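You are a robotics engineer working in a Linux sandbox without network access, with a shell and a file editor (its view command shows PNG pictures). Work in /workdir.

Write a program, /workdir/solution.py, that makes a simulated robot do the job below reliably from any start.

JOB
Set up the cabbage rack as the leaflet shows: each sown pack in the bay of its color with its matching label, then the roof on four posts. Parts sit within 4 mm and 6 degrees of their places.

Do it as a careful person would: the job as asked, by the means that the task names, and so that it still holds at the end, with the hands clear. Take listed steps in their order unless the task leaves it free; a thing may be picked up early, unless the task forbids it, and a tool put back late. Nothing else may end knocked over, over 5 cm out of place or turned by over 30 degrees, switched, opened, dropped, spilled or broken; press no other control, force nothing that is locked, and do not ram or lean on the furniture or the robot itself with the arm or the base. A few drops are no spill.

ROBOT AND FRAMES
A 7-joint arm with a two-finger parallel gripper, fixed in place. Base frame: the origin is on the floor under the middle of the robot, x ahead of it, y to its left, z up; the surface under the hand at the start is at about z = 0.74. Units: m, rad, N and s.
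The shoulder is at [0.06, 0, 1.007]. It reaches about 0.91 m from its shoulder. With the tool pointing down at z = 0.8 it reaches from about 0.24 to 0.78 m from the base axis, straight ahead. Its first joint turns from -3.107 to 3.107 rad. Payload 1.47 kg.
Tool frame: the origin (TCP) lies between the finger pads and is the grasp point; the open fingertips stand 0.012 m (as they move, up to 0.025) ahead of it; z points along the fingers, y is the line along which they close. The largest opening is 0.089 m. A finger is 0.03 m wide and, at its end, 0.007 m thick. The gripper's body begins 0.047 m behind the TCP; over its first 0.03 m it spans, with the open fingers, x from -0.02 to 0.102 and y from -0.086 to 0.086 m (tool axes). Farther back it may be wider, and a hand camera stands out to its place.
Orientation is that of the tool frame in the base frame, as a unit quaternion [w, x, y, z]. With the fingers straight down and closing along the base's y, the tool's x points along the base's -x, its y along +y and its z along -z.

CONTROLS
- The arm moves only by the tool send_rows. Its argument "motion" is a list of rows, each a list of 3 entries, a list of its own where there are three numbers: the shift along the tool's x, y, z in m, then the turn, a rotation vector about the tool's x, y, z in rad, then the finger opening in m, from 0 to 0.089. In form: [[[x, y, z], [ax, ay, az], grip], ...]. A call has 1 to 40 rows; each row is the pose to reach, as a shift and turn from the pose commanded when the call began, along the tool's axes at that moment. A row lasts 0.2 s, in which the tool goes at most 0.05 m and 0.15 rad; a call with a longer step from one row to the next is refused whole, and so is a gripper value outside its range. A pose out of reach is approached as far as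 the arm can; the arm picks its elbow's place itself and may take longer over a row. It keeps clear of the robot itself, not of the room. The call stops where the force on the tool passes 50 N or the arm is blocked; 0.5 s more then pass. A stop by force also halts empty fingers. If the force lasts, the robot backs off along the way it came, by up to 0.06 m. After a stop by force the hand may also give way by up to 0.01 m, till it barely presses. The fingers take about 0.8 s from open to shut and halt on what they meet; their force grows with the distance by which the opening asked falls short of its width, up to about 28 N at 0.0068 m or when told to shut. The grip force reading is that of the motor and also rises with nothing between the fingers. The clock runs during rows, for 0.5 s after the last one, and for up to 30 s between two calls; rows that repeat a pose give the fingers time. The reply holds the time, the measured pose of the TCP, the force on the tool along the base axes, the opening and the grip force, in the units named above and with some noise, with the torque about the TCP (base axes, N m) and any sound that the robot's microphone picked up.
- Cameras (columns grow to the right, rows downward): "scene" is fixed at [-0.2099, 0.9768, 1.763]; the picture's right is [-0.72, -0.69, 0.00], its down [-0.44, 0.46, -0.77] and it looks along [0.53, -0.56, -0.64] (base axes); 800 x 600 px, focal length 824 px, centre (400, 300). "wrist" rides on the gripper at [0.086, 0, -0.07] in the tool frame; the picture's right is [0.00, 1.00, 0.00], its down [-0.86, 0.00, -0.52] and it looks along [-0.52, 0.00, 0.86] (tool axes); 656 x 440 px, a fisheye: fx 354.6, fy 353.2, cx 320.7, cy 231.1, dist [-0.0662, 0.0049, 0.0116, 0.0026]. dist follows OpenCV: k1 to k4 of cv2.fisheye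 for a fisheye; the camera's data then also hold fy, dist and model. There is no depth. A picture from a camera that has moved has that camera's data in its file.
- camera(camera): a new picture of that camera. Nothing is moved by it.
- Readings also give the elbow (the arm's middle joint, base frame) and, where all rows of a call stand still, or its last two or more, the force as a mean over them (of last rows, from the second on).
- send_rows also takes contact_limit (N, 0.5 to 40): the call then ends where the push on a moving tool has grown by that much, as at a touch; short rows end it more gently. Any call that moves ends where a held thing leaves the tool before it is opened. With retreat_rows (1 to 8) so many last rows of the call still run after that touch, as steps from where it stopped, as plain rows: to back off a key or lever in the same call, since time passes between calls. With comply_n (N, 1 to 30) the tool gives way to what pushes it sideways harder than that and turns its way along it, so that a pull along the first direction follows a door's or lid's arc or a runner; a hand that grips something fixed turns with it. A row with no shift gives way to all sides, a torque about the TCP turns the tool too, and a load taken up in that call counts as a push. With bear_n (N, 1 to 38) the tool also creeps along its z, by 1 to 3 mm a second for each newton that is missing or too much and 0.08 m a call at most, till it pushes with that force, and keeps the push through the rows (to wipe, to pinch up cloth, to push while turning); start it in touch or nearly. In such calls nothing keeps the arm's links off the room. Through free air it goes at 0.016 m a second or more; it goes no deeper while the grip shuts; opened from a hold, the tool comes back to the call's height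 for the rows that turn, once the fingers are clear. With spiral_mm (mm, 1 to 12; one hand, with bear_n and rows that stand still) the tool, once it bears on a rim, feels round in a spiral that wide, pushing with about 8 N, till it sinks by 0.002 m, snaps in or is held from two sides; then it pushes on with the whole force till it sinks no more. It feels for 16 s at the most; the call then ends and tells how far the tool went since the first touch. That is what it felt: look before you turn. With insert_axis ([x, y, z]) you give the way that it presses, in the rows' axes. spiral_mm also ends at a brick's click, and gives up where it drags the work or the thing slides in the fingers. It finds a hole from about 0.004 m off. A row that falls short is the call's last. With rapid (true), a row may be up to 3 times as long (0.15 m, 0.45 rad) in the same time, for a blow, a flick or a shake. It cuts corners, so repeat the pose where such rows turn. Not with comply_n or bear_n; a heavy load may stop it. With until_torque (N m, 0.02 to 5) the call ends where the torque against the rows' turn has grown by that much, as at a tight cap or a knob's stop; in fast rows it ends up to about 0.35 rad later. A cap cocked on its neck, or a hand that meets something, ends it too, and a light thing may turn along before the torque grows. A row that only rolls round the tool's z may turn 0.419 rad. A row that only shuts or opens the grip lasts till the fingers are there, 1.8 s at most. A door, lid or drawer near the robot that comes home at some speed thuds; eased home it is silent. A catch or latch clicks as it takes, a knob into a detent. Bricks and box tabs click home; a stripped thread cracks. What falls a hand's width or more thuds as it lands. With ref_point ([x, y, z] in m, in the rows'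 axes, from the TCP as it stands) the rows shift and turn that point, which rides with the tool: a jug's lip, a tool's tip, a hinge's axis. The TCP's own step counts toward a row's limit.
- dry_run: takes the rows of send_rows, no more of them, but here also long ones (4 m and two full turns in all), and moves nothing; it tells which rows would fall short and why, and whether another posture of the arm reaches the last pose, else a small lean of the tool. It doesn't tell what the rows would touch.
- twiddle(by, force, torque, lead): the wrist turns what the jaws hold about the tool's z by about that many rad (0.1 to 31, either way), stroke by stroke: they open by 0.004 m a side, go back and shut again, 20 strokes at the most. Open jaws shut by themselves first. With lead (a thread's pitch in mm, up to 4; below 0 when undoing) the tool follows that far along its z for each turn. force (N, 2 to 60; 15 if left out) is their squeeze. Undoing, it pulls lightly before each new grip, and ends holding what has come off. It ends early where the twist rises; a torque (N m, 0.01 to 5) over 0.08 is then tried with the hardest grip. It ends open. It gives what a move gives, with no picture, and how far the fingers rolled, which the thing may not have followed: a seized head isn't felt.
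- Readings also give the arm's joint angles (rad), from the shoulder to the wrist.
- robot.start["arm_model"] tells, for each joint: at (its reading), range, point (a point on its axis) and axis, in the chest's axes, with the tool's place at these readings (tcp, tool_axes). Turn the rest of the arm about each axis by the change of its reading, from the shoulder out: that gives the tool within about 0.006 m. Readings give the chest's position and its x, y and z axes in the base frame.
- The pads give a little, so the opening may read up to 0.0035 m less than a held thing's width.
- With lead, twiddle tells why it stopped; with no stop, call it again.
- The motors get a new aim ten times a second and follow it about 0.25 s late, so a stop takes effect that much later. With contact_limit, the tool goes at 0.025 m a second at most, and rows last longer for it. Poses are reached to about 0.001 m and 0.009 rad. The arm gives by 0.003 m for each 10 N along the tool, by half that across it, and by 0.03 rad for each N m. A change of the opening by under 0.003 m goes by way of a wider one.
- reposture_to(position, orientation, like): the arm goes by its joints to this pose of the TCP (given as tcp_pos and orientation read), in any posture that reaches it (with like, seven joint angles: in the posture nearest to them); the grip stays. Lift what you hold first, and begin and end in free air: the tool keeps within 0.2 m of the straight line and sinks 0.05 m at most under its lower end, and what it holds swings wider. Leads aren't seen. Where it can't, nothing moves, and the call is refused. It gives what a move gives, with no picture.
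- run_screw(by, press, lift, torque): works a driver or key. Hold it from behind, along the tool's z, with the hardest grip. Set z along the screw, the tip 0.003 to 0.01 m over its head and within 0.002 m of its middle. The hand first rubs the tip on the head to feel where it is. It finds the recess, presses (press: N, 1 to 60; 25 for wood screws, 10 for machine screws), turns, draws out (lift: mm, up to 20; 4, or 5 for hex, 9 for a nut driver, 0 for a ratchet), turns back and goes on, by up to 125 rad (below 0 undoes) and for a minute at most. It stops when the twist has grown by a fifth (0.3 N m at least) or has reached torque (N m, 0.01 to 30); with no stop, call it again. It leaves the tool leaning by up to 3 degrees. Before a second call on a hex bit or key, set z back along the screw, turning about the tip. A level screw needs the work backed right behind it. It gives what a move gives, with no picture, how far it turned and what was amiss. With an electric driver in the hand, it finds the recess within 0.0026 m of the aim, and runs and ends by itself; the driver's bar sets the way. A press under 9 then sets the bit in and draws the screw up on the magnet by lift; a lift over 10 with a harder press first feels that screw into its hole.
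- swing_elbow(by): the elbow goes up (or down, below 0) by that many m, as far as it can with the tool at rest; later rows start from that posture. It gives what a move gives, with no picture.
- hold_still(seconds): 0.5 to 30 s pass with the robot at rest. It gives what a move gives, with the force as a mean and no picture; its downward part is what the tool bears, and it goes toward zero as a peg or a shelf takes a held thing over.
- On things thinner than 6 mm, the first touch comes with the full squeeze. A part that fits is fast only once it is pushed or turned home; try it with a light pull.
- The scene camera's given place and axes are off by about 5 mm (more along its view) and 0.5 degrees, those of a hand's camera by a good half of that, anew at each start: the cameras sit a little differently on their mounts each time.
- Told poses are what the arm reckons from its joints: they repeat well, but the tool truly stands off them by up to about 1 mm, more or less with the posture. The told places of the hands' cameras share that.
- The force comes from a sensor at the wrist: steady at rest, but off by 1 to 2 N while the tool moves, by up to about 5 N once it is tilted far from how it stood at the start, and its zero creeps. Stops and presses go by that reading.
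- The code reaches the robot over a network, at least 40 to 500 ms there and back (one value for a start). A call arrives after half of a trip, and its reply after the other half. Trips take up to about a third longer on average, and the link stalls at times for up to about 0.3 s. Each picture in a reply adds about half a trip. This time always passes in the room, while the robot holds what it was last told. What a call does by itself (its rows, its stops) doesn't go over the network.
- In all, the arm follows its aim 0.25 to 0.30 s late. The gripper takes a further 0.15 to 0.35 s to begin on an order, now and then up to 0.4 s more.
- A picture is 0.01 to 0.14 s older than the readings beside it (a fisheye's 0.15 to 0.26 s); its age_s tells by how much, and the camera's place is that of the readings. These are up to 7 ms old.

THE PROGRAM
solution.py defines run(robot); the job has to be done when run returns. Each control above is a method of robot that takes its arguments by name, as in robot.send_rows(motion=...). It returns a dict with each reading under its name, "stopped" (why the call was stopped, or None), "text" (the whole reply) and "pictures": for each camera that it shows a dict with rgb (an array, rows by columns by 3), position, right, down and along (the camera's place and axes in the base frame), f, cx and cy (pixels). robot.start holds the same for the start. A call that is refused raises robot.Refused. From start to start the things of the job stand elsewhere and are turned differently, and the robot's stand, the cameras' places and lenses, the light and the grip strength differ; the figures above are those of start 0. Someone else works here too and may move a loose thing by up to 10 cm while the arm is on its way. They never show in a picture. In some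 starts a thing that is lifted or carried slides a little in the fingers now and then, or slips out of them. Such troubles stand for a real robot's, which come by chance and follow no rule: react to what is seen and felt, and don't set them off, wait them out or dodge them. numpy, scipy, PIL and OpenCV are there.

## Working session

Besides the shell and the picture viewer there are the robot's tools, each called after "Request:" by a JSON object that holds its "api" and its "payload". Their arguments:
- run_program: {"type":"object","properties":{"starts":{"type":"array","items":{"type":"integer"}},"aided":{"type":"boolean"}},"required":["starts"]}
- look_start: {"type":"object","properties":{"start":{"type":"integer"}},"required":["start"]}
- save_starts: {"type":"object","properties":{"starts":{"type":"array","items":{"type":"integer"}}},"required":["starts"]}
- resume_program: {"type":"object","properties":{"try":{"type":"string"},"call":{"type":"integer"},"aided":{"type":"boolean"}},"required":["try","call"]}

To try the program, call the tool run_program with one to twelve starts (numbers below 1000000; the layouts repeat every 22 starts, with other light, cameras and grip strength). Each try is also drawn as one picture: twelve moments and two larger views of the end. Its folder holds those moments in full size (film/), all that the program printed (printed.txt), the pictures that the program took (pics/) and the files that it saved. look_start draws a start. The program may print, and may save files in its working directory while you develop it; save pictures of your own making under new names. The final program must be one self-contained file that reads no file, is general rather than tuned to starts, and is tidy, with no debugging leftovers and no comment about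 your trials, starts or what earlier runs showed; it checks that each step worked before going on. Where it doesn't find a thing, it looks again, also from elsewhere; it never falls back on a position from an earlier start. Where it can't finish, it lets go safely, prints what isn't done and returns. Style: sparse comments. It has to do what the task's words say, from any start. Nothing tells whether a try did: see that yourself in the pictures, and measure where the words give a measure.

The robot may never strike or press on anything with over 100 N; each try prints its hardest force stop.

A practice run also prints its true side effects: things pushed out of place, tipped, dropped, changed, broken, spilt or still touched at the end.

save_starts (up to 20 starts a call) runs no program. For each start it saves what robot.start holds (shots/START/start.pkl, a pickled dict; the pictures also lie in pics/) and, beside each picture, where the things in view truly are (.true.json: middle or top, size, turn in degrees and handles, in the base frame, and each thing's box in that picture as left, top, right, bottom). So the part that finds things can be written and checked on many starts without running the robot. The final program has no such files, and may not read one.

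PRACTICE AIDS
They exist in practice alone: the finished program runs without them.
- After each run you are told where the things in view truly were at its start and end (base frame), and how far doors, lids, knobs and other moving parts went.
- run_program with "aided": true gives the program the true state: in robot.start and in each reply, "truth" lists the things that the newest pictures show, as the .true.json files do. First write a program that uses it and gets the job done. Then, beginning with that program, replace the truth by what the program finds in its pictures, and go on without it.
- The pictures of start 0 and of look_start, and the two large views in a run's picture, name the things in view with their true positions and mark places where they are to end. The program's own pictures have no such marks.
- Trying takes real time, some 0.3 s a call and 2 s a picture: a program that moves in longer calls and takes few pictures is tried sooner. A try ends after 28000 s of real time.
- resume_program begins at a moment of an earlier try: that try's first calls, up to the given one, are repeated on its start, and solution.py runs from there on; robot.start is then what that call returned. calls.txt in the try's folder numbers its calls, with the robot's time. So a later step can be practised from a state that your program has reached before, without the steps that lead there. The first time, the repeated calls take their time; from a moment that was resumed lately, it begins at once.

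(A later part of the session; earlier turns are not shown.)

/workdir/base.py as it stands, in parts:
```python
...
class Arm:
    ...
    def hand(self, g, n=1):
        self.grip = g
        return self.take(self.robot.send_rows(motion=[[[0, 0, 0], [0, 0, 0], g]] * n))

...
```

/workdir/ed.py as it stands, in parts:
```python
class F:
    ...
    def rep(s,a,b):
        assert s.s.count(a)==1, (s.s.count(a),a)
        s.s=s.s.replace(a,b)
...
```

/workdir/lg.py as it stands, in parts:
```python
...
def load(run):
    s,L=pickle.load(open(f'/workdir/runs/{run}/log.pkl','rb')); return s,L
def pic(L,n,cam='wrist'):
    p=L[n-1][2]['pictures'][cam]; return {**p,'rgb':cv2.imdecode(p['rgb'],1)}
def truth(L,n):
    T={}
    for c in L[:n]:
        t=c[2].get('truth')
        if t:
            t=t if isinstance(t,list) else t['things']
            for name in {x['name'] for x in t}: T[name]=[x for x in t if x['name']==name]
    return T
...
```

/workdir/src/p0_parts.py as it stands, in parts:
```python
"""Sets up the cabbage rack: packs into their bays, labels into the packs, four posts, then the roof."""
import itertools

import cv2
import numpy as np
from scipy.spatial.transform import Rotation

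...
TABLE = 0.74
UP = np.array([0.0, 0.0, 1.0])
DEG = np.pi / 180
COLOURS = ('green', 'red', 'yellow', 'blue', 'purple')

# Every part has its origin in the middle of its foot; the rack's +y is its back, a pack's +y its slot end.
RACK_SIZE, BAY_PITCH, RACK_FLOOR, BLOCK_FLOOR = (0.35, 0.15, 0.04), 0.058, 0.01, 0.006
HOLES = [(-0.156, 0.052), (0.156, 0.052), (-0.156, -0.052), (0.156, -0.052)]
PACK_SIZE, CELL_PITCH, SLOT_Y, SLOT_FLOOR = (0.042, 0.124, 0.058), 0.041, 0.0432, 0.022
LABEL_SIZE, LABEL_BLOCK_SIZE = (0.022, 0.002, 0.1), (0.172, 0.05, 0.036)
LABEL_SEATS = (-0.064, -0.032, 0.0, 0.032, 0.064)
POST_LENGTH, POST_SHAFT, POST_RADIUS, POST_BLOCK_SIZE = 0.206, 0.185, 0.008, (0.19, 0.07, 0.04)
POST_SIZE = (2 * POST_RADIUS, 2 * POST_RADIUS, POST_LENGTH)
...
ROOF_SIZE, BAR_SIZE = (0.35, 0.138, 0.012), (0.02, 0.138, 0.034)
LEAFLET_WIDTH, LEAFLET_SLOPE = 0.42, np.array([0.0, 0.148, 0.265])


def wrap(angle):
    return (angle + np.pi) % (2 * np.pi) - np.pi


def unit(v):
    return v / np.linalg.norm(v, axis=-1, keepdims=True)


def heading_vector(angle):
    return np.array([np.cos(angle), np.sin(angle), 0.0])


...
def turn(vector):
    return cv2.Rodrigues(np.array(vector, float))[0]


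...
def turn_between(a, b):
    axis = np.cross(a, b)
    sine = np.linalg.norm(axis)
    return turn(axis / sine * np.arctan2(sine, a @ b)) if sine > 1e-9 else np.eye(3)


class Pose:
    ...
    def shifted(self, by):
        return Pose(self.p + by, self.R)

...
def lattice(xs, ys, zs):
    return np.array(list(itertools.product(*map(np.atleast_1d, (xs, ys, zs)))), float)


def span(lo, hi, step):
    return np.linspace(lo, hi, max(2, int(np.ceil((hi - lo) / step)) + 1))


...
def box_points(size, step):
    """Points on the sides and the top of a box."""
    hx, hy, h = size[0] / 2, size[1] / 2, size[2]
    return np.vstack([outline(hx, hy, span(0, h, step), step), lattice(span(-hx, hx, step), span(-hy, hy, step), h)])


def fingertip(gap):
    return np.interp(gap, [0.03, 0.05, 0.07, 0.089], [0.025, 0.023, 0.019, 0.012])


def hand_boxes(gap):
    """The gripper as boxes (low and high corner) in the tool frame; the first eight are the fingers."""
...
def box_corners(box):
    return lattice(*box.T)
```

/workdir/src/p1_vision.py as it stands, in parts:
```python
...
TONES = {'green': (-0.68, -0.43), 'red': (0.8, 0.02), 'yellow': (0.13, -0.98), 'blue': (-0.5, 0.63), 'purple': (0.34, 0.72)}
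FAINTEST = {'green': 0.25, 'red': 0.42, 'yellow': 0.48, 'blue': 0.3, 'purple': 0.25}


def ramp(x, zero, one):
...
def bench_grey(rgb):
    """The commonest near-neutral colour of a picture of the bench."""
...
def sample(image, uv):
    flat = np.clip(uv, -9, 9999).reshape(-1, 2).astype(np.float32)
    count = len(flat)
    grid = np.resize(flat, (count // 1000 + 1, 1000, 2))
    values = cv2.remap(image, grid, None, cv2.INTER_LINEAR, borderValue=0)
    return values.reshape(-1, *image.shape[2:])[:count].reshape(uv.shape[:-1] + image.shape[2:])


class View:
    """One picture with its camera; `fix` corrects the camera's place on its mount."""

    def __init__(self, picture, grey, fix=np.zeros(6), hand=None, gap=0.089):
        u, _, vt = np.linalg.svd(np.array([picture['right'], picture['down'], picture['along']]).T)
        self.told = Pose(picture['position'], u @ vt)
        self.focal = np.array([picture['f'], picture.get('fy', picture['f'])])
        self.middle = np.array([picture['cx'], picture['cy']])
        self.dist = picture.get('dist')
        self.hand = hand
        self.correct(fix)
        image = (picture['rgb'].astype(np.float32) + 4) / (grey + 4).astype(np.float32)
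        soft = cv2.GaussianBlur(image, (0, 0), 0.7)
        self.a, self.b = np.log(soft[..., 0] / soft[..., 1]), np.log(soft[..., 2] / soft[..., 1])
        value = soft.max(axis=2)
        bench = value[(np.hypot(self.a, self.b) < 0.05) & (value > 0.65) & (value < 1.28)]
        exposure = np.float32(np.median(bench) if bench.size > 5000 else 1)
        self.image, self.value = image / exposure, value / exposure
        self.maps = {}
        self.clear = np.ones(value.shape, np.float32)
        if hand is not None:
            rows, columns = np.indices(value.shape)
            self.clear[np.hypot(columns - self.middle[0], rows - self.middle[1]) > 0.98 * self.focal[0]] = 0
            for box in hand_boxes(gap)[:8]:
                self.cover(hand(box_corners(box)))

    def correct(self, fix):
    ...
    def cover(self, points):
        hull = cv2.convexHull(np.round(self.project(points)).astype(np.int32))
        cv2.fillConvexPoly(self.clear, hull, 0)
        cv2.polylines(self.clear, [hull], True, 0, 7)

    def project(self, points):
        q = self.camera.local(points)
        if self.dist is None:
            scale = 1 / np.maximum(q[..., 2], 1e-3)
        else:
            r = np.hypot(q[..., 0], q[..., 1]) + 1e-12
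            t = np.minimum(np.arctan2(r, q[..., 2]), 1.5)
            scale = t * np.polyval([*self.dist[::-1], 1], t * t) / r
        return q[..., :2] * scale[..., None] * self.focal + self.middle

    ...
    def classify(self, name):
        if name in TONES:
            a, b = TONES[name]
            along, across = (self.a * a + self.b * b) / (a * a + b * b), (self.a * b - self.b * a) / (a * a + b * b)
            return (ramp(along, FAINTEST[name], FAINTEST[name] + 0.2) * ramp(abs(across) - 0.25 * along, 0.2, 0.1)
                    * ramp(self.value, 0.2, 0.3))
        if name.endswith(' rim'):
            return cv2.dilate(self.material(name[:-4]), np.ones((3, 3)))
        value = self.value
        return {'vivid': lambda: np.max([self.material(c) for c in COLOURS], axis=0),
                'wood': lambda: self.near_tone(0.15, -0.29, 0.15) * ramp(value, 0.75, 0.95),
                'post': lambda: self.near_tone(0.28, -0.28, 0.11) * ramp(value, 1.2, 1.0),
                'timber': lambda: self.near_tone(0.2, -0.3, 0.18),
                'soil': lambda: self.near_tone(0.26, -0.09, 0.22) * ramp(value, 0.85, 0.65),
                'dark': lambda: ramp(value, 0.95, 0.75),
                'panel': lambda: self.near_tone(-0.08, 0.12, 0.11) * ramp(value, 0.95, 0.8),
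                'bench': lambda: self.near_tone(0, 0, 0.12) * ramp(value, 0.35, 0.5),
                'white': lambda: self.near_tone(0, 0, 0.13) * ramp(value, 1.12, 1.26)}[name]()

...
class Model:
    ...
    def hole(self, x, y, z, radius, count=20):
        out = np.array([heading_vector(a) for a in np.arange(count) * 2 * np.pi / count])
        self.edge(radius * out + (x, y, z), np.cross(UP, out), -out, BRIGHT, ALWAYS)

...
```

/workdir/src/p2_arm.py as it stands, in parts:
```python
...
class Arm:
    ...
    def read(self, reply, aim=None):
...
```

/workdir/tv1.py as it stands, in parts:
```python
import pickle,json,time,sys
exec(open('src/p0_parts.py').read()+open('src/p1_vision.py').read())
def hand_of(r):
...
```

```bash
cd /workdir && cat off.py lg.py ed.py summ.sh exp1.py; ls runs; cat runs/013_start4/notes.txt | head -80
```

```text
# offline helpers: the dev build's names, and views from a run's log
import sys; sys.path.insert(0,'/workdir')
exec(''.join(open('/workdir/src/'+f).read() for f in sorted(__import__('os').listdir('/workdir/src')) if f[0]=='p'))
exec(open('/workdir/src/dev.py').read())
import lg
def hand_of(r):
    q=r['orientation']; return Pose(r['tcp_pos'],Rotation.from_quat([*q[1:],q[0]]).as_matrix())
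class Run:
    def __init__(s,name,n0=0):
        s.start,s.L=lg.load(name); s.n0=n0
        s.states=[(int(l.split(' ',1)[0]),l.split(' ',1)[1]) for l in open(f'/workdir/runs/{name}/states.txt').read().split('\n')]
    def reading(s,n): return next(c[2] for c in s.L[:n-s.n0][::-1] if 'tcp_pos' in c[2])
    def job(s,n):
        j=Job.__new__(Job); j.arm=Arm.__new__(Arm); a,b=eval([t for k,t in s.states if k<=n][-1]); j.__dict__.update(a); j.arm.__dict__.update(b)
        j.arm.read(s.reading(n)); _TRUTH[:]=sum(lg.truth(s.L,n-s.n0).values(),[]); return j
    def view(s,n):
        j=s.job(max(n,s.states[1][0]) if len(s.states)>1 and s.n0==0 else n); r=s.reading(n); return View(lg.pic(s.L,n-s.n0),j.grey,j.fix,hand_of(r),r['finger_gap'])
def draw(view,model,pose,out='/workdir/tmp/a.png',k=2):
    im=cv2.resize(np.clip(view.image*150,0,255).astype(np.uint8)[...,::-1],None,fx=k,fy=k)
    pts,n,at,found=find_edges(view,model,pose,0.001); uv=view.project(pose(pts)); good=found&(abs((uv*n).sum(1)-at)<1)
    for p,g in zip(uv,good): cv2.circle(im,tuple(np.round((p+.5)*k-.5).astype(int).tolist()),1,(0,255,0) if g else (0,0,255),-1)
    if out: cv2.imwrite(out,im)
    return im
import pickle,cv2,numpy as np,sys
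from mont import mont
def load(run):
    s,L=pickle.load(open(f'/workdir/runs/{run}/log.pkl','rb')); return s,L
def pic(L,n,cam='wrist'):
    p=L[n-1][2]['pictures'][cam]; return {**p,'rgb':cv2.imdecode(p['rgb'],1)}
def truth(L,n):
    T={}
    for c in L[:n]:
        t=c[2].get('truth')
        if t:
            t=t if isinstance(t,list) else t['things']
            for name in {x['name'] for x in t}: T[name]=[x for x in t if x['name']==name]
    return T
if __name__=='__main__':
    s,L=load(sys.argv[1]); n0=int(sys.argv[2]) if sys.argv[2][0]=='+' else 0
    ns=[int(a)-n0 for a in sys.argv[2+(n0>0):] if a[0]!='x']; sc=[float(a[1:]) for a in sys.argv[2:] if a[0]=='x']
    fs=[]
    for i,n in enumerate(ns):
        p=L[n-1][2]['pictures']; k=list(p)[0]; cv2.imwrite(f'/workdir/tmp/_{i}.png',pic(L,n,k)['rgb'][...,::-1]); fs.append(f'/workdir/tmp/_{i}.png')
    import subprocess; subprocess.run(['python3','/workdir/mont.py','/workdir/tmp/a.png',str(2 if len(fs)<5 and not sc else 3),str(sc[0] if sc else 1.0 if len(fs)<5 else .66),*fs])
class F:
    def __init__(s,p): s.p='/workdir/src/'+p; s.s=open(s.p).read()
    def __enter__(s): return s
    def __exit__(s,*a):
        if a[0] is None: open(s.p,'w').write(s.s)
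    def rep(s,a,b):
        assert s.s.count(a)==1, (s.s.count(a),a)
        s.s=s.s.replace(a,b)
    def span(s,a,b,new):
        i=s.s.index(a); j=s.s.index(b,i+1) if b else len(s.s)
        s.s=s.s[:i]+new+s.s[j:]
#!/bin/bash
# short summary of runs: ./summ.sh 012
for d in /workdir/runs/$1_start*; do echo "== $(basename $d)"; grep -E "${2:-CRASH|LOST|STOP|SETBACK|SOUND|tight|searched|cpu|reposture}" $d/notes.txt | cut -c1-${3:-260}; done

def _run(robot):
    job = Job(robot); restore(job); arm = job.arm; arm.read(robot.start); job.held = None
    def T(name='green stake label'):
        job.look(); t = [t for t in _TRUTH if t['name'] == name][0]; note('truth', t['centre'], t['yaw'], t['tilt'], arm.pose.p, arm.gap, arm.force, arm.joints); return t
    c = np.array([.573, -.027, .741])
    for back, side in ((0, 0), (.07, 0), (-.07, 0)):
        job.look_at(c, .22, back)
    robot.camera(camera='scene')
    arm.set_grip(0.0)
    job.travel(Pose(c + (0, -.003, .08), tool(4 * DEG)))
    arm.feel(Pose(c + (0, -.003, .022), arm.aim.R), 3); T()
    poses = arm.route([arm.aim.shifted(np.array([0, -.04, 0]))], .006)
    note('drag', arm.follow(poses, bear_n=4), arm.pose.p, arm.force)
    arm.shift(.04 * UP); t = T()
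    c = np.array(t['centre']); h = t['yaw'] * DEG + np.pi / 2
    arm.set_grip(0.032)
    for lean, grip in ((0, .019), (-10, .019), (0, 0.0), (40, .019)):
        R = tool(h, lean * DEG)
        low = Pose(np.zeros(3), R)([np.sign(-lean) * .015, 0, .025])
        g = Pose(np.array([*c[:2], .74]) + .03 * heading_vector(h) * (1 if lean <= 0 else -1) - low, R)
        arm.move(g.shifted(.02 * UP)); job.look()
        note('touch', arm.feel(g.shifted(-.004 * UP), 3, .002), (arm.pose.p - g.p) * 1000, arm.force)
        arm.set_grip(grip); note('grip', lean, grip, arm.gap, arm.force)
        note('lift', arm.follow(arm.route([arm.aim.shifted(.04 * UP)], .008))); t = T()
        if t['centre'][2] > .76:
            base = arm.aim
            note('turn', arm.follow(arm.route([Pose(base.p + .08 * UP, base.R), Pose(base.p + .08 * UP, tool(h, (lean + 90 if lean <= 0 else lean - 80) * DEG))]))); T()
            robot.camera(camera='scene')
            arm.follow(arm.route([Pose(base.p + .08 * UP, base.R), base.shifted(-.036 * UP)]))
        arm.set_grip(0.032); arm.shift(.03 * UP); t = T()
        c = np.array(t['centre']); h = t['yaw'] * DEG + np.pi / 2
002_start0
004_start0
005_start0
005_start24
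005_start54
005_start58
006_start0
007_start0
008_start0
009_start0
010_start0
011_start1
011_start10
011_start17
011_start2
011_start3
012_start1
012_start17
012_start2
012_start3
013_start1
013_start17
013_start4
013_start5
013_start6
013_start7
013_start8
013_start9
014_start9
0 0s STEP get_to_know
2 9s    reposture [0.016 0.105 -0.014 1.46 -0.003 1.58 0.002]
5 14s survey 8.5 0.42 rac 1.81 roo 1.83 pos 1.79 lab 0.54 gre 1.84 red 1.85 yel 0.37 blu 1.87 pur 0.58
7 19s survey 46.5 0.42 rac 1.86 roo 1.83 pos 1.79 lab 0.54 gre 1.87 red 1.85 yel 1.78 blu 1.87 pur 1.86
9 26s survey -25.5 0.42 rac 1.86 roo 1.83 pos 1.83 lab 1.82 gre 1.87 red 1.85 yel 1.78 blu 1.87 pur 1.86
11 31s    measure rack 0 0.724 0.995 [-1.83 -0.842 -0.0002] 0.0487 T[-1.2 -3.2 -0.0 y-0.3 t0]
19 51s calibrated [-0.177 -1.43 -3.66 1.32 -6.14 0.558] 0.925 T[0.7 -0.8 0.0 y-0.5 t0]
19 51s    colours (0, 1, 2, 3, 4) [1 1 1 1 1]
19 51s STEP do_pack red
22 58s    measure red 0 0.862 0.981 [-0.372 -1.63 0.0001] 0.0774 T[-0.0 0.2 0.0 y-0.2 t0]
25 62s    measure red 0 0.943 0.913 [-0.0159 -0.0633 0.0004] -0.034 T[-0.1 0.2 0.0 y-0.3 t0]
26 65s    gripped red 0.0415 [0.1 0.3 0]
29 70s    held red 0.848 0.975 [-0.353 0.499 0.241] [0.257 0.219 -0.154] T[0.1 -1.0 0.5 y0.3 t0]
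29 70s    measure rack 0 0.888 0.933 [-0.263 0.0137 -0.0001] -0.00949 T[0.5 -0.8 -0.0 y-0.5 t0]
32 79s    lowered [1.18 0.618 0.341] [-0.1 0.4 0.4] 0.0415
35 83s    in bay red 0.862 [0.201 0.241 0.264] [-0.167 0.0965 0.107] T[0.3 -0.7 0.3 y-0.4 t0]
35 83s STEP do_pack purple
38 93s    measure purple 0 0.954 0.986 [-0.201 -0.969 0.0001] -0.0456 T[1.1 0.2 0.0 y-0.3 t0]
41 97s    measure purple 0 0.885 0.982 [-0.103 0.111 0] 0.00897 T[1.0 0.3 0.0 y-0.3 t0]
42 100s    gripped purple 0.0415 [-0.2 -0.1 0.3]
45 110s    held purple 1 0.961 [0.475 1.08 0.275] [-0.122 -0.0548 -0.365] T[0.5 -0.8 1.1 y-0.4 t0]
45 110s    measure rack 0 0.907 0.953 [0.213 0.0279 0.0003] 0.0315 T[0.7 -0.8 0.0 y-0.5 t0]
48 118s    lowered [0.823 0.12 0.376] [-0.3 0 1.1] 0.0415
51 122s    in bay purple 0.862 [-0.766 0.578 0.683] [-0.0633 0.232 -0.0027] T[0.3 0.0 0.7 y-0.5 t0]
51 122s STEP do_pack blue
54 128s    measure blue 0 0.793 0.975 [-0.91 -1.99 0.0002] -0.0446 T[0.7 -0.8 0.0 y-0.4 t0]
57 133s    measure blue 0 0.897 0.961 [0.272 0.276 0.0002] -0.131 T[1.0 -0.6 0.0 y-0.5 t0]
58 135s    gripped blue 0.0415 [-0.3 0.4 0.1]
61 142s    held blue 0.985 0.908 [0.601 0.0346 0.71] [-0.142 -0.235 -0.0447] T[1.0 -0.8 1.1 y-0.1 t0]
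61 142s    measure rack 0 0.878 0.952 [-0.0111 -0.0786 -0.0005] -0.0152 T[0.7 -0.9 -0.0 y-0.5 t0]
64 150s    lowered [0.316 0.151 0.811] [-0.2 0.2 0.8] 0.0415
67 154s    in bay blue 0.897 [0.264 -0.752 0.715] [0.0547 -0.127 -0.108] T[0.3 -0.3 0.7 y-0.6 t0]
67 154s STEP do_pack green
69 159s    measure green 0 0.963 0.984 [0.266 -1.53 0.0001] -0.0922 T[0.9 -0.5 0.0 y0.2 t0]
69 159s    far grasp [0.0354 -1.6 64.9] [90 4 0.142] 0.07 0.021
72 165s    measure green 0 0.92 0.999 [-0.481 -0.0515 0.0001] -0.0369 T[0.4 -0.6 0.0 y0.1 t0]
74 168s    measure green 0 0.839 1 [-0.0694 -0.14 0.0002] -0.0322 T[0.4 -0.7 0.0 y0.1 t0]
75 171s    gripped green 0.0415 [0 0.4 0]
77 173s    held green 0.877 0.994 [0.312 -0.0075 0.382] [-0.127 0.0069 0.0362] T[1.2 -0.3 0.1 y0.1 t0]
79 175s    held green 0.877 0.989 [0.488 -0.0846 -0.33] [-0.0237 -0.135 0.0138] T[0.4 -0.5 0.5 y0.1 t0]
82 182s    lowered [0.776 0.329 0.151] [0.3 0 0.4] 0.0415
87 189s    measure green 0 0.839 1 [0.143 0.943 0.0002] 0.0484 T[0.0 -0.2 0.0 y0.1 t0]
90 193s    measure green 0 0.862 0.999 [0.378 -0.11 0.0001] -0.0087 T[0.4 -0.3 0.0 y0.1 t0]
91 196s    gripped green 0.0415 [-0.4 0.2 0.2]
94 201s    held green 0.97 0.976 [-0.297 0.267 0.344] [-0.0506 -0.0175 0.128] T[0.0 -0.5 0.8 y-0.4 t0]
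94 201s    measure rack 0 0.85 0.942 [-0.421 0.223 -0.0001] 0.0155 T[0.2 -0.6 -0.0 y-0.5 t0]
97 210s    lowered [0.595 1.21 0.546] [0.1 0.3 0.4] 0.0415
100 214s    in bay green 0.862 [-0.229 -0.453 0.421] [-0.147 0.0505 0.123] T[1.0 -0.6 0.4 y-0.3 t0]
100 214s STEP do_pack yellow
102 218s    measure yellow 0 0.966 0.921 [0.267 -1.29 0.0001] 0.109 T[1.0 -0.2 0.0 y-0.4 t0]
102 218s    far grasp [-0.139 -14.8 59.3] [90 40 -1.23] 0.0707 0.00853
105 224s    measure yellow 0 0.958 0.953 [0.238 -0.238 0.0002] -0.0155 T[1.2 -0.4 0.0 y-0.4 t0]
107 228s    measure yellow 0 0.88 0.94 [-0.364 0.0327 0.0001] 0.0452 T[0.8 -0.4 0.0 y-0.3 t0]
108 231s    gripped yellow 0.0415 [-0.2 0.2 -1]
110 233s    held yellow 0.855 0.88 [0.756 0.658 0.335] [0.477 0.317 -0.5] T[1.4 -0.4 0.4 y0.2 t0]
112 236s    held yellow 0.927 0.887 [-0.385 0.226 -0.307] [-0.0683 -0.0201 0.0129] T[1.7 -0.7 -0.1 y-0.4 t1]
115 242s    lowered [0.141 0.451 -0.163] [-0.4 0.1 -0.1] 0.0415
120 251s    measure yellow 1 0.897 0.91 [-0.71 -0.547 0.0001] -0.351 T[0.4 -0.1 0.0 y0.3 t0]
123 255s    measure yellow 0 0.851 0.922 [-0.16 -0.0286 0.0004] -0.0114 T[0.3 -0.1 0.0 y0.3 t0]
124 258s    gripped yellow 0.0415 [-0.1 0.2 0.5]
127 265s    held yellow 0.892 0.928 [0.359 0.875 0.317] [0.441 0.127 -0.24] T[0.4 -0.4 -0.1 y0.2 t0]
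127 265s    measure rack 0 0.712 0.935 [0.182 -0.187 -0.0005] 0.0826 T[0.4 -0.8 -0.0 y-0.4 t0]
130 273s    lowered [0.435 0.366 0.32] [-0.3 0 0.5] 0.0415
133 277s    in bay yellow 0.793 [-0.358 0.976 0.69] [0.627 0.0252 0.0799] T[1.1 -0.6 0.7 y-0.3 t0]
133 277s STEP read_labels
135 282s    measure label block 0 0.75 0.855 [-0.446 -0.281 -0] -0.0216 
135 282s    colours (3, 0, 4, 1, 2) [0.264 0.181 0.199 0.292 0.324]
135 282s STEP do_label green
138 288s    measure label block 0 0.912 0.943 [0.259 0.253 0] -0.0691 
141 296s    gripped green label 0.002 [0.3 0.2 0.2]
144 303s    measure rack 0 0.739 0.795 [-0.733 0.752 -0.0002] -0.15 T[-0.3 -0.1 -0.0 y-0.5 t0]
144 303s    in bay green 0.97 [-0.855 -0.46 0.0207] [-0.13 0.452 0.258] T[0.6 0.3 0.0 y-0.3 t0]
147 310s    lowered [-0.113 -0.0365 0.279] [0 -0.8 0.6] 0.002
149 314s STEP do_label red
152 321s    measure label block 0 1 0.861 [-0.552 3.98 0.0001] 0.0142 
155 328s    gripped red label 0.002 [0 -0.1 0.1]
158 334s    measure rack 0 0.595 0.789 [0.0581 -0.314 -0.0001] 0.105 T[-0.3 -0.4 -0.0 y-0.4 t0]
158 334s    in bay red 0.978 [0.142 0.518 0.0863] [0.0311 1.42 -0.0801] T[0.6 1.1 0.1 y-0.5 t0]
161 341s    lowered [-0.536 0.936 0.237] [0.3 0.2 0.1] 0.002
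163 345s STEP do_label yellow
```

View /workdir/start0/pics/000_scene.png

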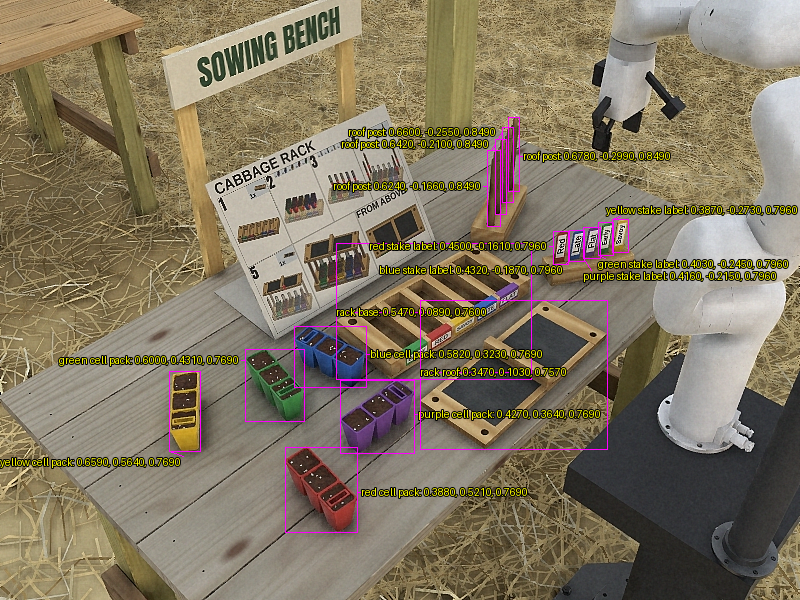

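```bash
cd /workdir && cp -r src old/src_014
python3 - <<'E'
from ed import F
with F('p0_parts.py') as f:
    f.rep("import itertools\n","import collections\nimport itertools\n")
    f.rep("from scipy.spatial.transform","from scipy.spatial import cKDTree\nfrom scipy.spatial.transform")
    f.rep("UP = np.array([0.0, 0.0, 1.0])\n","X, Y, UP = np.eye(3)\n")
    f.rep("'blue', 'purple')\n","""'blue', 'purple')
PACKS, LABELS = [colour + ' pack' for colour in COLOURS], [colour + ' label' for colour in COLOURS]
POSTS = ['first post', 'second post', 'third post', 'fourth post']
PARTS = PACKS + LABELS + POSTS + ['roof']
STANDING = ['rack', 'roof', 'post block', 'label block'] + PACKS
""")
    f.rep("LABEL_SIZE, LABEL_BLOCK_SIZE =","PACK_TAPER = 0.007\nLABEL_SIZE, LABEL_BLOCK_SIZE =")
    f.rep("""0.148, 0.265])

""","""0.148, 0.265])
SIZES = {'rack': RACK_SIZE, 'roof': ROOF_SIZE, 'post block': POST_BLOCK_SIZE, 'label block': LABEL_BLOCK_SIZE,
         'pack': PACK_SIZE, 'label': LABEL_SIZE, 'post': POST_SIZE}


def kind(name):
    return name if name in SIZES else name.split()[-1]


def colour_of(name):
    return name.split()[0]

""")
    f.rep("""def fingertip(gap):""","""def circle(r, z, count):
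    return np.array([r * heading_vector(a) + z * UP for a in np.arange(count) * 2 * np.pi / count])


def shape_of(what):
    \"\"\"Points on the outside of a thing, to keep clear of.\"\"\"
    if what == 'leaflet':
        return np.vstack([lattice(span(-0.215, 0.215, 0.01), *(k * LEAFLET_SLOPE[1:])) for k in span(0, 1, 0.03)])
    if what == 'post':
        return np.vstack([circle(POST_RADIUS if z <= POST_SHAFT else 0.005, z, 8) for z in span(0, POST_LENGTH, 0.005)])
    size = SIZES[what]
    points = box_points(size, 0.005 if what in ('pack', 'label') else 0.008)
    if what == 'pack':
        points = np.vstack([points, points[points[:, 2] == size[2]] * (1, 1, 0)])
        points[:, :2] *= 1 - 2 * PACK_TAPER * (1 - points[:, 2:] / size[2]) / size[:2]
    return np.vstack([points, box_points(BAR_SIZE, 0.008)]) if what == 'roof' else points


SHAPES = {what: shape_of(what) for what in [*SIZES, 'leaflet']}

# The ways that a part can lie, as its upward direction; the later a group, the more regrasps it takes.
SLOPE = PACK_TAPER / PACK_SIZE[2] * UP
RESTS = {'pack': [[UP], [unit(Y + SLOPE), unit(SLOPE - Y)], [unit(X + SLOPE), unit(SLOPE - X), -UP]],
         'label': [[Y, -Y]], 'post': [list(circle(1, 0, 24))], 'roof': [[UP]]}


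def centre_of(name):
    return SIZES[kind(name)][2] / 2 * UP


def on_bench(name, pose):
    return pose.shifted((TABLE - pose(SHAPES[kind(name)])[:, 2].min()) * UP)


def laid(name, pose, up):
    \"\"\"A pose turned the least way that brings the part's direction `up` upward.\"\"\"
    R = turn_between(pose.R @ up, UP) @ pose.R
    return Pose(pose(centre_of(name)) - R @ centre_of(name), R)


def fingertip(gap):""")
    f.rep("if sine > 1e-9 else np.eye(3)","if sine > 1e-9 else np.eye(3) if a @ b > 0 else turn(np.pi * X)")
with F('p1_vision.py') as f:
    f.rep("""        self.clear = np.ones(value.shape, np.float32)
        if hand is not None:
            rows, columns = np.indices(value.shape)
            self.clear[np.hypot(columns - self.middle[0], rows - self.middle[1]) > 0.98 * self.focal[0]] = 0
            for box in hand_boxes(gap)[:8]:
                self.cover(hand(box_corners(box)))
""","""        self.clear = np.ones(value.shape, np.float32)
        self.expected = np.ones((*value.shape, 2), np.float32) * np.float32([9, 1])
        rows, columns = np.indices(value.shape)
        self.clear[np.hypot(columns - self.middle[0], rows - self.middle[1]) > 0.98 * self.focal[0]] = 0
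        for box in hand_boxes(gap)[:None if self.dist is None else 8]:
            self.cover(hand(box_corners(box)))
""")
    f.rep("def __init__(self, picture, grey, fix=np.zeros(6), hand=None, gap=0.089):","def __init__(self, picture, grey, fix, hand, gap):")
    f.rep("        self.hand = hand\n","")
    f.rep("""    def project(self, points):""","""    def expect(self, things):
        \"\"\"Paints the known things, given as points and a worth: how far they are, and what a colour seen there proves.\"\"\"
        points = np.vstack([points for points, _ in things])
        worth = np.concatenate([np.full(len(points), float(w)) for points, w in things])
        distance, uv = np.linalg.norm(points - self.camera.p, axis=1), np.round(self.project(points)).astype(int)
        self.expected[:] = 9, 1
        for k in np.argsort(-distance):
            if 0 <= uv[k, 0] < self.clear.shape[1] and 0 <= uv[k, 1] < self.clear.shape[0]:
                cv2.circle(self.expected, uv[k].tolist(), int(0.005 * self.focal[0] / distance[k] + 1), (distance[k], worth[k]), -1)

    def project(self, points):""")
    f.rep("""        value = self.value
""","""        if name.endswith(' patch'):
            return np.maximum(cv2.morphologyEx(self.material('white'), cv2.MORPH_CLOSE, np.ones((5, 5))), EVEN) * (1 - self.material(name[:-6]))
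        value = self.value
""")
    f.rep("""'purple': 0.25}
""","""'purple': 0.25}
EVEN = 0.4
""")
    f.rep("""        out = np.array([heading_vector(a) for a in np.arange(count) * 2 * np.pi / count])
""","""        out = circle(1, 0, count)
""")
open('/workdir/src/p1b_skin.py','w').write('''
# ---------------------------------------------------------------- parts in any pose

RANDOM = np.random.default_rng(0)


def facets_of(what):
    """A part's faces, each as four corners that go round anticlockwise as seen from outside."""
    def ring(hx, hy, z, y=0.0):
        return np.array([(-hx, y - hy, z), (hx, y - hy, z), (hx, y + hy, z), (-hx, y + hy, z)])

    def walls(low, high):
        return [np.array([low[k - 1], low[k], high[k], high[k - 1]]) for k in range(len(low))]

    def solid(low, high):
        return walls(low, high) + [high, low[::-1]]

    hx, hy, h = np.array(SIZES[what]) * (0.5, 0.5, 1)
    if what == 'pack':
        cells = [solid(ring(hx - PACK_TAPER, hx - PACK_TAPER, 0, y), ring(hx, hx, h, y)) for y in CELL_PITCH * np.arange(-1, 2)]
        return [cell[k] for cell in cells for k in (0, 2, 4, 5)] + [cells[0][1], cells[2][3]]
    if what == 'label':
        return walls(ring(0.004, hy, 0), ring(hx, hy, 0.012)) + solid(ring(hx, hy, 0.012), ring(hx, hy, h))[:5]
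    if what == 'post':
        return walls(circle(hx, 0, 12), circle(hx, POST_SHAFT, 12)) + walls(circle(0.005, POST_SHAFT, 6), circle(0.004, h, 6))
    return solid(ring(hx, hy, 0), ring(hx, hy, h)) + solid(ring(BAR_SIZE[0] / 2, hy, h), ring(BAR_SIZE[0] / 2, hy, BAR_SIZE[2]))[:5]


def painted(name, points, areas):
    """Which points of a part are of which material; the first is the one that it is best known by."""
    x, y, z = points.T
    top, colour = unit(areas)[:, 2] > 0.9, colour_of(name)
    if kind(name) == 'pack':
        soil = top & (abs(x) < 0.0185) & (abs(y - CELL_PITCH * np.round(y / CELL_PITCH)) < 0.0185)
        slot = soil & (abs(y - SLOT_Y) < 0.0062)
        return {colour: ~soil | slot, 'soil': soil & ~slot}
    if kind(name) == 'label':
        patch = (abs(x) < 0.009) & (z > 0.041) & (z < 0.093)
        return {colour: ~patch, colour + ' patch': patch}
    if kind(name) == 'post':
        return {'post': z > -1}
    panel = top & (abs(x) < 0.135) & (abs(y) < 0.057) & (z < 0.02)
    return {'panel': panel & (abs(x) > 0.01), 'timber': ~panel}


class Skin:
    """Points spread over a part, to judge many poses at once; a pose is here the place of `pivot` and a rotation."""

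    def __init__(self, name, count, pivot):
        facets = facets_of(kind(name))
        sizes = np.array([np.linalg.norm(np.cross(c - a, d - b)) for a, b, c, d in facets])
        points, areas = [], []
        for (a, b, c, d), n in zip(facets, np.ceil(count * sizes / sizes.sum()).astype(int)):
            u, v = (np.arange(n)[:, None] + 0.5) / n, (np.arange(n)[:, None] + len(points)) * 0.618034 % 1
            if np.linalg.norm(b - a) < np.linalg.norm(d - a):
                u, v = v, u
            warp = a - b + c - d
            points.append(a + u * (b - a) + v * (d - a) + u * v * warp)
            areas.append(np.cross(b - a + v * warp, d - a + u * warp) / n)
        points, areas = np.vstack(points), np.vstack(areas)
        self.pivot, self.corners = pivot, np.unique(np.vstack(facets), axis=0) - pivot
        self.patches = [(material, points[rows] - pivot, areas[rows]) for material, rows in painted(name, points, areas).items()]

    def pose(self, p, R):
        return Pose(p - R @ self.pivot, R)

    def start(self, *poses):
        return np.array([pose(self.pivot) for pose in poses]), np.array([pose.R for pose in poses])

    def lowest(self, p, R):
        return p[:, 2] + (R[:, 2] @ self.corners.T).min(axis=1)

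    def judge(self, views, p, R):
        """For each pose, in pixels: the evidence for it, the most that there could be, and that with nothing in the way."""
        sums = np.zeros((3, len(p)))
        for view, (material, points, areas) in itertools.product(views, self.patches):
            eye = np.einsum('nc,ncd->nd', view.camera.p - p, R)
            facing = eye @ areas.T - (points * areas).sum(axis=1)
            n, k = np.nonzero(facing > 0)
            at = (p[:, None] + points @ R.transpose(0, 2, 1))[n, k]
            distance, uv = np.linalg.norm(at - view.camera.p, axis=1), view.project(at)
            pixels = facing[n, k] * view.focal[0] ** 2 / distance ** 3
            depth, worth = sample(view.expected, uv).T
            seen = pixels * sample(view.clear, uv) * (distance < depth + 0.012)
            shown = sample(view.material(material), uv) - EVEN
            for row, values in zip(sums, (seen * np.minimum(shown, shown * worth), seen * worth * (1 - EVEN), pixels * (1 - EVEN))):
                row += np.bincount(n, values, len(p))
        return sums

    def likeness(self, views, pose):
        """Near 1 if the pictures show the part there, below 0 if they show that it is not."""
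        evidence, most, whole = self.judge(views, *self.start(pose))[:, 0]
        return evidence / max(most, 0.15 * whole, 1.0)


def climb(merit, p, R, spread, rounds, axes=np.eye(3), brood=24):
    """Improves each of some poses by ever smaller random steps along and about the given axes; gives them best first."""
    best = merit(p, R)
    for k in range(rounds):
        size = (len(p) * brood, 6)
        steps = RANDOM.normal(size=size) * spread * (RANDOM.random(size) < 0.6) * 0.15 ** (k / rounds + 0.5 * RANDOM.random((size[0], 1)))
        tried_p = np.repeat(p, brood, axis=0) + steps[:, :3] @ axes.T
        tried_R = Rotation.from_rotvec(steps[:, 3:] @ axes.T).as_matrix() @ np.repeat(R, brood, axis=0)
        merits = merit(tried_p, tried_R)
        rows = merits.reshape(-1, brood).argmax(axis=1) + brood * np.arange(len(p))
        better = merits[rows] > best
        p[better], R[better], best[better] = tried_p[rows][better], tried_R[rows][better], merits[rows][better]
    order = np.argsort(-best)
    return p[order], R[order], best[order]


ANY_WAY, LEVEL_WAY = np.array([1, 1, 1, 25, 25, 25]), np.array([1, 1, 0, 0, 0, 20])


def find_anyhow(name, views, centre, within):
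    """The pose, lying or leaning as it may, in which the pictures best show a part near `centre`."""
    coarse, fine = Skin(name, 160, centre_of(name)), Skin(name, 900, centre_of(name))
    places = RANDOM.uniform(-1, 1, (60000, 3)) * (within, within, 0.05) + (*centre[:2], TABLE + 0.05)
    marks = [sample(v.material(coarse.patches[0][0]) * v.clear * v.expected[..., 1], v.project(places)) for v in views]
    places = places[RANDOM.choice(len(places), 9000, p=(weights := np.mean(marks, axis=0, dtype=float) ** 3 + 1e-9) / weights.sum())]
    rests = np.array([turn_between(up, UP) for group in RESTS[kind(name)] for up in group])
    R = Rotation.from_rotvec(np.outer(RANDOM.uniform(-np.pi, np.pi, 9000), UP)).as_matrix() @ RANDOM.choice(rests, 9000)
    R[6000:] = Rotation.from_quat(RANDOM.normal(size=(3000, 4))).as_matrix()
    p = places - np.einsum('ncd,nd->nc', R, RANDOM.choice(coarse.patches[0][1], 9000))
    p[:, 2] += np.where(np.arange(9000) < 3000, 1, coarse.lowest(p, R) < TABLE) * (TABLE - coarse.lowest(p, R))

    def merit(skin):
        def of(p, R):
            evidence, _, whole = skin.judge(views, p, R)
            height = skin.lowest(p, R) - TABLE
            return evidence - whole * np.maximum(0.3 * height, -20 * height - 0.03)
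        return of

    best = np.argsort(-merit(coarse)(p, R))[:40]
    p, R, _ = climb(merit(coarse), p[best], R[best], 0.015 * ANY_WAY, 12)
    flipped = [R[:2] @ turn(np.pi * axis) for axis in np.eye(3)]
    p, R, merits = climb(merit(fine), np.vstack([p[:4]] + 3 * [p[:2]]), np.vstack([R[:4]] + flipped), 0.006 * ANY_WAY, 10)
    p, R, merits = climb(merit(fine), p[:2], R[:2], 0.003 * ANY_WAY, 20)
    pose = fine.pose(p[0], R[0])
    flat = laid(name, pose, max(sum(RESTS[kind(name)], []), key=lambda up: up @ pose.R[2]))
    for start, way in ((on_bench(name, flat), LEVEL_WAY), (flat, LEVEL_WAY + np.eye(6)[2])):
        p, R, level = climb(merit(fine), *fine.start(start, start), 0.004 * way, 12)
        if level[0] > merits[0] - 0.04 * abs(merits[0]):
            pose = fine.pose(p[0], R[0])
            break
    return pose, fine.likeness(views, pose)


def find_near(name, views, pose, spread, axes=np.eye(3), pivot=None):
    """The pose near a given one in which the pictures best show a part."""
    skin = Skin(name, 900, centre_of(name) if pivot is None else pivot)
    p0, R0 = skin.start(pose)
    scale = 0.004 * skin.judge(views, p0, R0)[1, 0]

    def merit(p, R):
        strays = np.c_[(p - p0) @ axes, Rotation.from_matrix(R @ R0[0].T).as_rotvec() @ axes] / (spread + 1e-3 * spread.max())
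        return skin.judge(views, p, R)[0] - scale * (strays ** 2).sum(axis=1)

    p, R, _ = climb(merit, *skin.start(*6 * [pose]), 1.5 * spread, 8, axes)
    p, R, _ = climb(merit, p[:2], R[:2], 0.4 * spread, 14, axes)
    pose = skin.pose(p[0], R[0])
    return pose, skin.likeness(views, pose)

''')
E
mv src/p1b_skin.py src/p1z_skin.py; ls src; grep -n "" runs/012_start2/notes.txt | tail -8; cat runs/014_start9/notes.txt | cut -c1-200 | head -20
```

```text
dev.py
p0_parts.py
p1_vision.py
p1z_skin.py
p2_arm.py
p3_job.py
p4_steps.py
28:58 131s    held red 0.864 0.959 [0.675 -0.072 0.708] [-0.0092 0.274 -0.0102] T[0.9 0.1 0.3 y0.3 t0]
29:60 133s    held red 0.881 0.941 [0.445 0.142 -0.393] [-0.0224 -0.136 0.0428] T[0.9 -0.2 0.3 y0.2 t0]
30:63 138s    lowered [0.742 0.213 0.12] [0 -0.4 0] 0.0417
31:68 144s    measure red 0 0.954 0.985 [0.0406 0.386 0.0001] -0.115 T[0.6 -0.2 0.0 y0.2 t0]
32:71 150s    gripped red pack 0.0417 [-0.1 0 0]
33:73 154s    STOP stopped in row 7: the held thing left the tool; the commanded pose is now the measured one [0.55 0.402 0.886] [0.643 0.19 0.886] [-1.5 2.3 0] 0 [0.206 0.754 0.703 1.37 -0.492 1.2 -0.555]
34:73 154s CRASH Setback('the arm was stopped on its way') [('do_pack', 1117), ('place_pack', 1091), ('travel', 759), ('move', 644)]
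35:75 154s cpu 11
144 309s truth [0.573 -0.027 0.741] -86 90 [0.573 -0.0301 0.766] 0 [-0.1 0.2 0.7] [-0.061 0.456 0.003 2.07 -0.012 0.616 -0.113]
145 311s drag True [0.574 -0.0698 0.766] [-0.7 1.8 5]
147 313s truth [0.574 -0.062 0.741] -88 90 [0.573 -0.0699 0.804] 0 [-0.2 0.2 0.1] [-0.126 0.384 -0.009 2.04 -0.003 0.712 -0.197]
151 320s touch True [0.218 -0.447 -0.2] [-0.2 0.4 0.7]
152 322s grip 0 0.019 0.0192 [-0.3 0.8 3.2]
153 324s lift True
154 324s truth [0.575 -0.063 0.741] -88 90 [0.604 -0.0606 0.805] 0.0189 [-0.2 0.3 0] [-0.105 0.464 -0.007 1.91 0.005 0.766 -0.15]
157 328s truth [0.575 -0.063 0.741] -88 90 [0.603 -0.0606 0.835] 0.0321 [-0.3 0.4 0.1] [-0.105 0.41 -0.007 1.9 0.005 0.834 -0.15]
160 334s touch True [0.343 0.317 -0.325] [-0.3 0.5 0.6]
161 336s grip -10 0.019 0.0219 [0 0.6 0.2]
162 338s lift True
163 338s truth [0.574 -0.062 0.781] -88 90 [0.595 -0.0618 0.807] 0.0219 [-0.1 0.5 0.1] [-0.093 0.543 -0.016 1.75 -0.017 1.02 -0.133]
164 343s    STOP stopped in row 17: the arm was blocked (forearm on something outside); the commanded pose is now the measured one [0.596 -0.0562 0.898] [0.595 -0.062 0.887] [-0.1 -4.6 1.4] 0.0219 [-1
164 343s turn False
165 343s truth [0.622 -0.053 0.877] -87 1 [0.596 -0.0562 0.898] 0.0219 [-0.1 -4.6 1.4] [-1.2 1.06 1.04 2.58 -0.208 -1.2 -0.892]
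170 352s truth [0.574 -0.06 0.741] -88 90 [0.595 -0.0592 0.801] 0.0321 [-0.2 0.7 0.1] [-0.323 0.567 0.257 1.75 -0.178 1.02 -0.026]
173 358s touch True [0.318 -0.947 -0.3] [-0.1 0.5 0.2]
174 360s grip 0 0 0 [0 0.5 3.1]
175 361s    STOP stopped in row 3: the held thing left the tool; the commanded pose is now the measured one [0.604 -0.0588 0.773] [0.604 -0.0597 0.805] [0.1 0.7 0.8] 0 [-0.335 0.541 0.244 1.92 -0.197 
175 361s lift False
```

```bash
cd /workdir && cat > th1.py <<'E'
import sys,time; sys.path.insert(0,'/workdir')
exec(''.join(open('/workdir/src/'+f).read() for f in ('p0_parts.py','p1_vision.py','p1z_skin.py','p2_arm.py')))
import lg
def hand_of(r):
    q=r['orientation']; return Pose(r['tcp_pos'],Rotation.from_quat([*q[1:],q[0]]).as_matrix())
def state(run,n):
    S=[(int(l.split(' ',1)[0]),l.split(' ',1)[1]) for l in open(f'/workdir/runs/{run}/states.txt').read().split('\n')]
    return eval([t for k,t in S if k<=n][-1])[0]
def view(L,n,st,cam='wrist'):
    r=next(c[2] for c in L[:n][::-1] if 'tcp_pos' in c[2]); return View(lg.pic(L,n,cam),st['grey'],st['fix'] if cam=='wrist' else np.zeros(6),hand_of(r),r['finger_gap'])
def show(views,name,pose,out='tmp/a.png',k=2,half=130):
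    ims=[]
    for v in views:
        im=np.clip(v.image*150,0,255).astype(np.uint8)[...,::-1].copy(); im[v.clear<.5]//=2
        c=v.project(pose(centre_of(name))); M=np.array([[k,0,half*k-c[0]*k],[0,k,half*k-c[1]*k]])
        im=cv2.warpAffine(im,M,(2*half*k,2*half*k))
        for f in facets_of(kind(name)):
            if (v.camera.p-pose(f[0]))@pose.R@np.cross(f[2]-f[0],f[3]-f[1])>0:
                pts=np.vstack([np.linspace(f[i-1],f[i],6) for i in range(4)]); uv=v.project(pose(pts))@M[:,:2].T+M[:,2]
                cv2.polylines(im,[np.round(uv).astype(np.int32)],True,(255,0,255),1)
        ims.append(im)
    cv2.imwrite(out,np.hstack(ims))
if __name__=='__main__':
    s,L=lg.load('014_start9'); st=state('013_start9',133)
    print([(i+1,list(c[2]['pictures'])) for i,c in enumerate(L[:10]) if c[2]['pictures']])
    V=[view(L,n,st) for n in (2,4,6)]
    things=[(p(SHAPES['pack' if n in COLOURS else n]),0 if n=='green' else .4) for n,p in st['at'].items()]
    t=time.time()
    for v in V: v.expect(things)
    print('expect',time.time()-t)
    for vs,w in ((V[:1],.25),(V,.1),(V,.1)):
        t=time.time(); pose,l=find_anyhow('green label',vs,np.array([.55,0,0]),w)
        print(pose(centre_of('green label')),pose.R[:,2].round(3),pose.R[:,1].round(3),l,time.time()-t)
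    print(lg.truth(L,6)['green stake label'][0])
    show(V,'green label',pose)
E
python3 th1.py
```

```text
[(2, ['wrist']), (4, ['wrist']), (6, ['wrist']), (7, ['scene']), (10, ['wrist'])]
expect 0.09895205497741699
[ 0.57402301 -0.02776723  0.741     ] [0.998 0.07  0.   ] [-0.  0.  1.] 0.7328032614476795 0.9919698238372803
[ 0.57392717 -0.02776645  0.741     ] [ 0.998  0.07  -0.   ] [0. 0. 1.] 0.7275797982271072 2.01644229888916
[ 0.57404094 -0.02765382  0.741     ] [ 0.998  0.068 -0.   ] [-0. -0.  1.] 0.7312592053231083 2.034813165664673
{'name': 'green stake label', 'centre': [0.573, -0.027, 0.741], 'size': [0.022, 0.002, 0.1], 'yaw': -86.0, 'tilt': 90, 'foot_top_z': [0.74, 0.742]}
```

View /workdir/tmp/a.png

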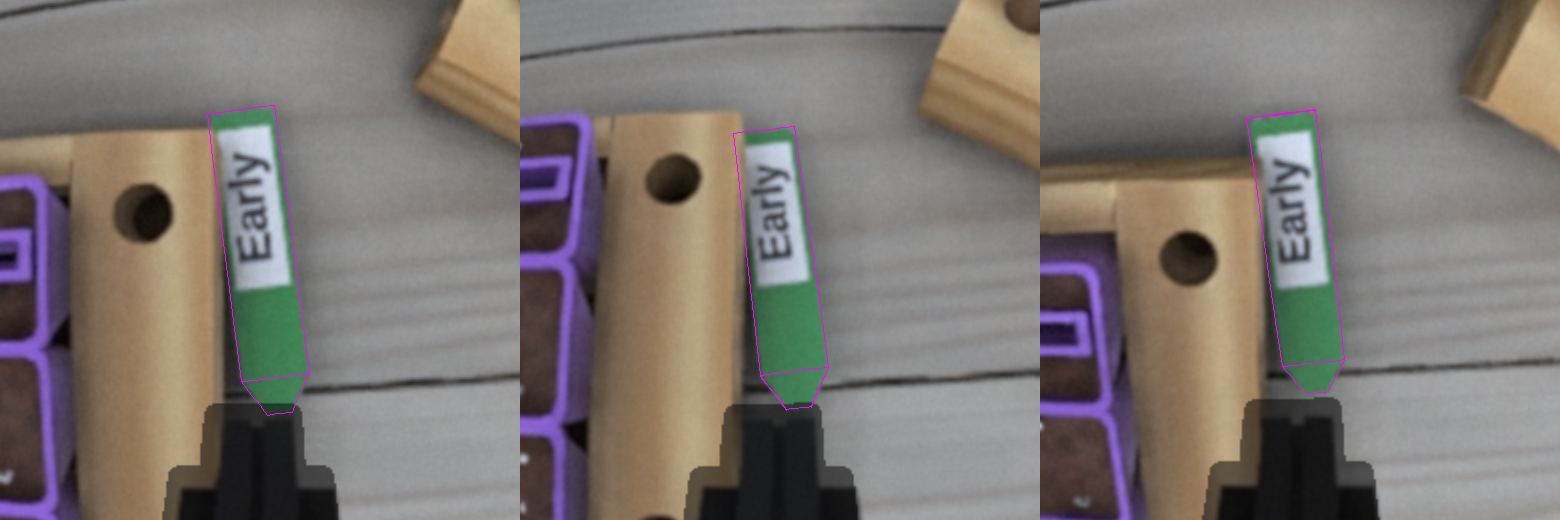

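```bash
cd /workdir && cat > th2.py <<'E'
from th1 import *
s,L=lg.load('012_start2')
import os
st={'grey':bench_grey(s['pictures']['wrist']['rgb']),'fix':np.zeros(6)}
print([(i+1,list(c[2]['pictures'])) for i,c in enumerate(L) if c[2]['pictures']][-3:])
T=lg.truth(L,75); print(T['red cell pack'])
V=[view(L,74,st),view(L,75,st,'scene')]
for vs in (V[:1],V[1:]):
    t=time.time(); pose,l=find_anyhow('red pack',vs,np.array([.55,.4,0]),.25)
    print(pose(centre_of('red pack')),pose.R[2].round(3),pose.yaw/DEG,l,time.time()-t)
    show(vs,'red pack',pose,'tmp/b%d.png'%(vs[0] is V[1]))
cv2.imwrite('tmp/b.png',np.hstack([cv2.imread('tmp/b0.png'),cv2.imread('tmp/b1.png')]))
E
python3 th2.py
```

```text
[(68, ['wrist']), (74, ['wrist']), (75, ['scene'])]
[{'name': 'red cell pack', 'centre': [0.501, 0.438, 0.757], 'size': [0.042, 0.124, 0.058], 'yaw': 18.0, 'tilt': 83, 'foot_top_z': [0.733, 0.782]}]
[0.50776364 0.43100861 0.75737392] [0.993 0.    0.12 ] 17.64040449675598 0.977124269820286 0.8558526039123535
[0.49852559 0.43732697 0.79786553] [-0.785 -0.482 -0.39 ] 70.34227420968546 0.8549860751241982 0.6356163024902344
```

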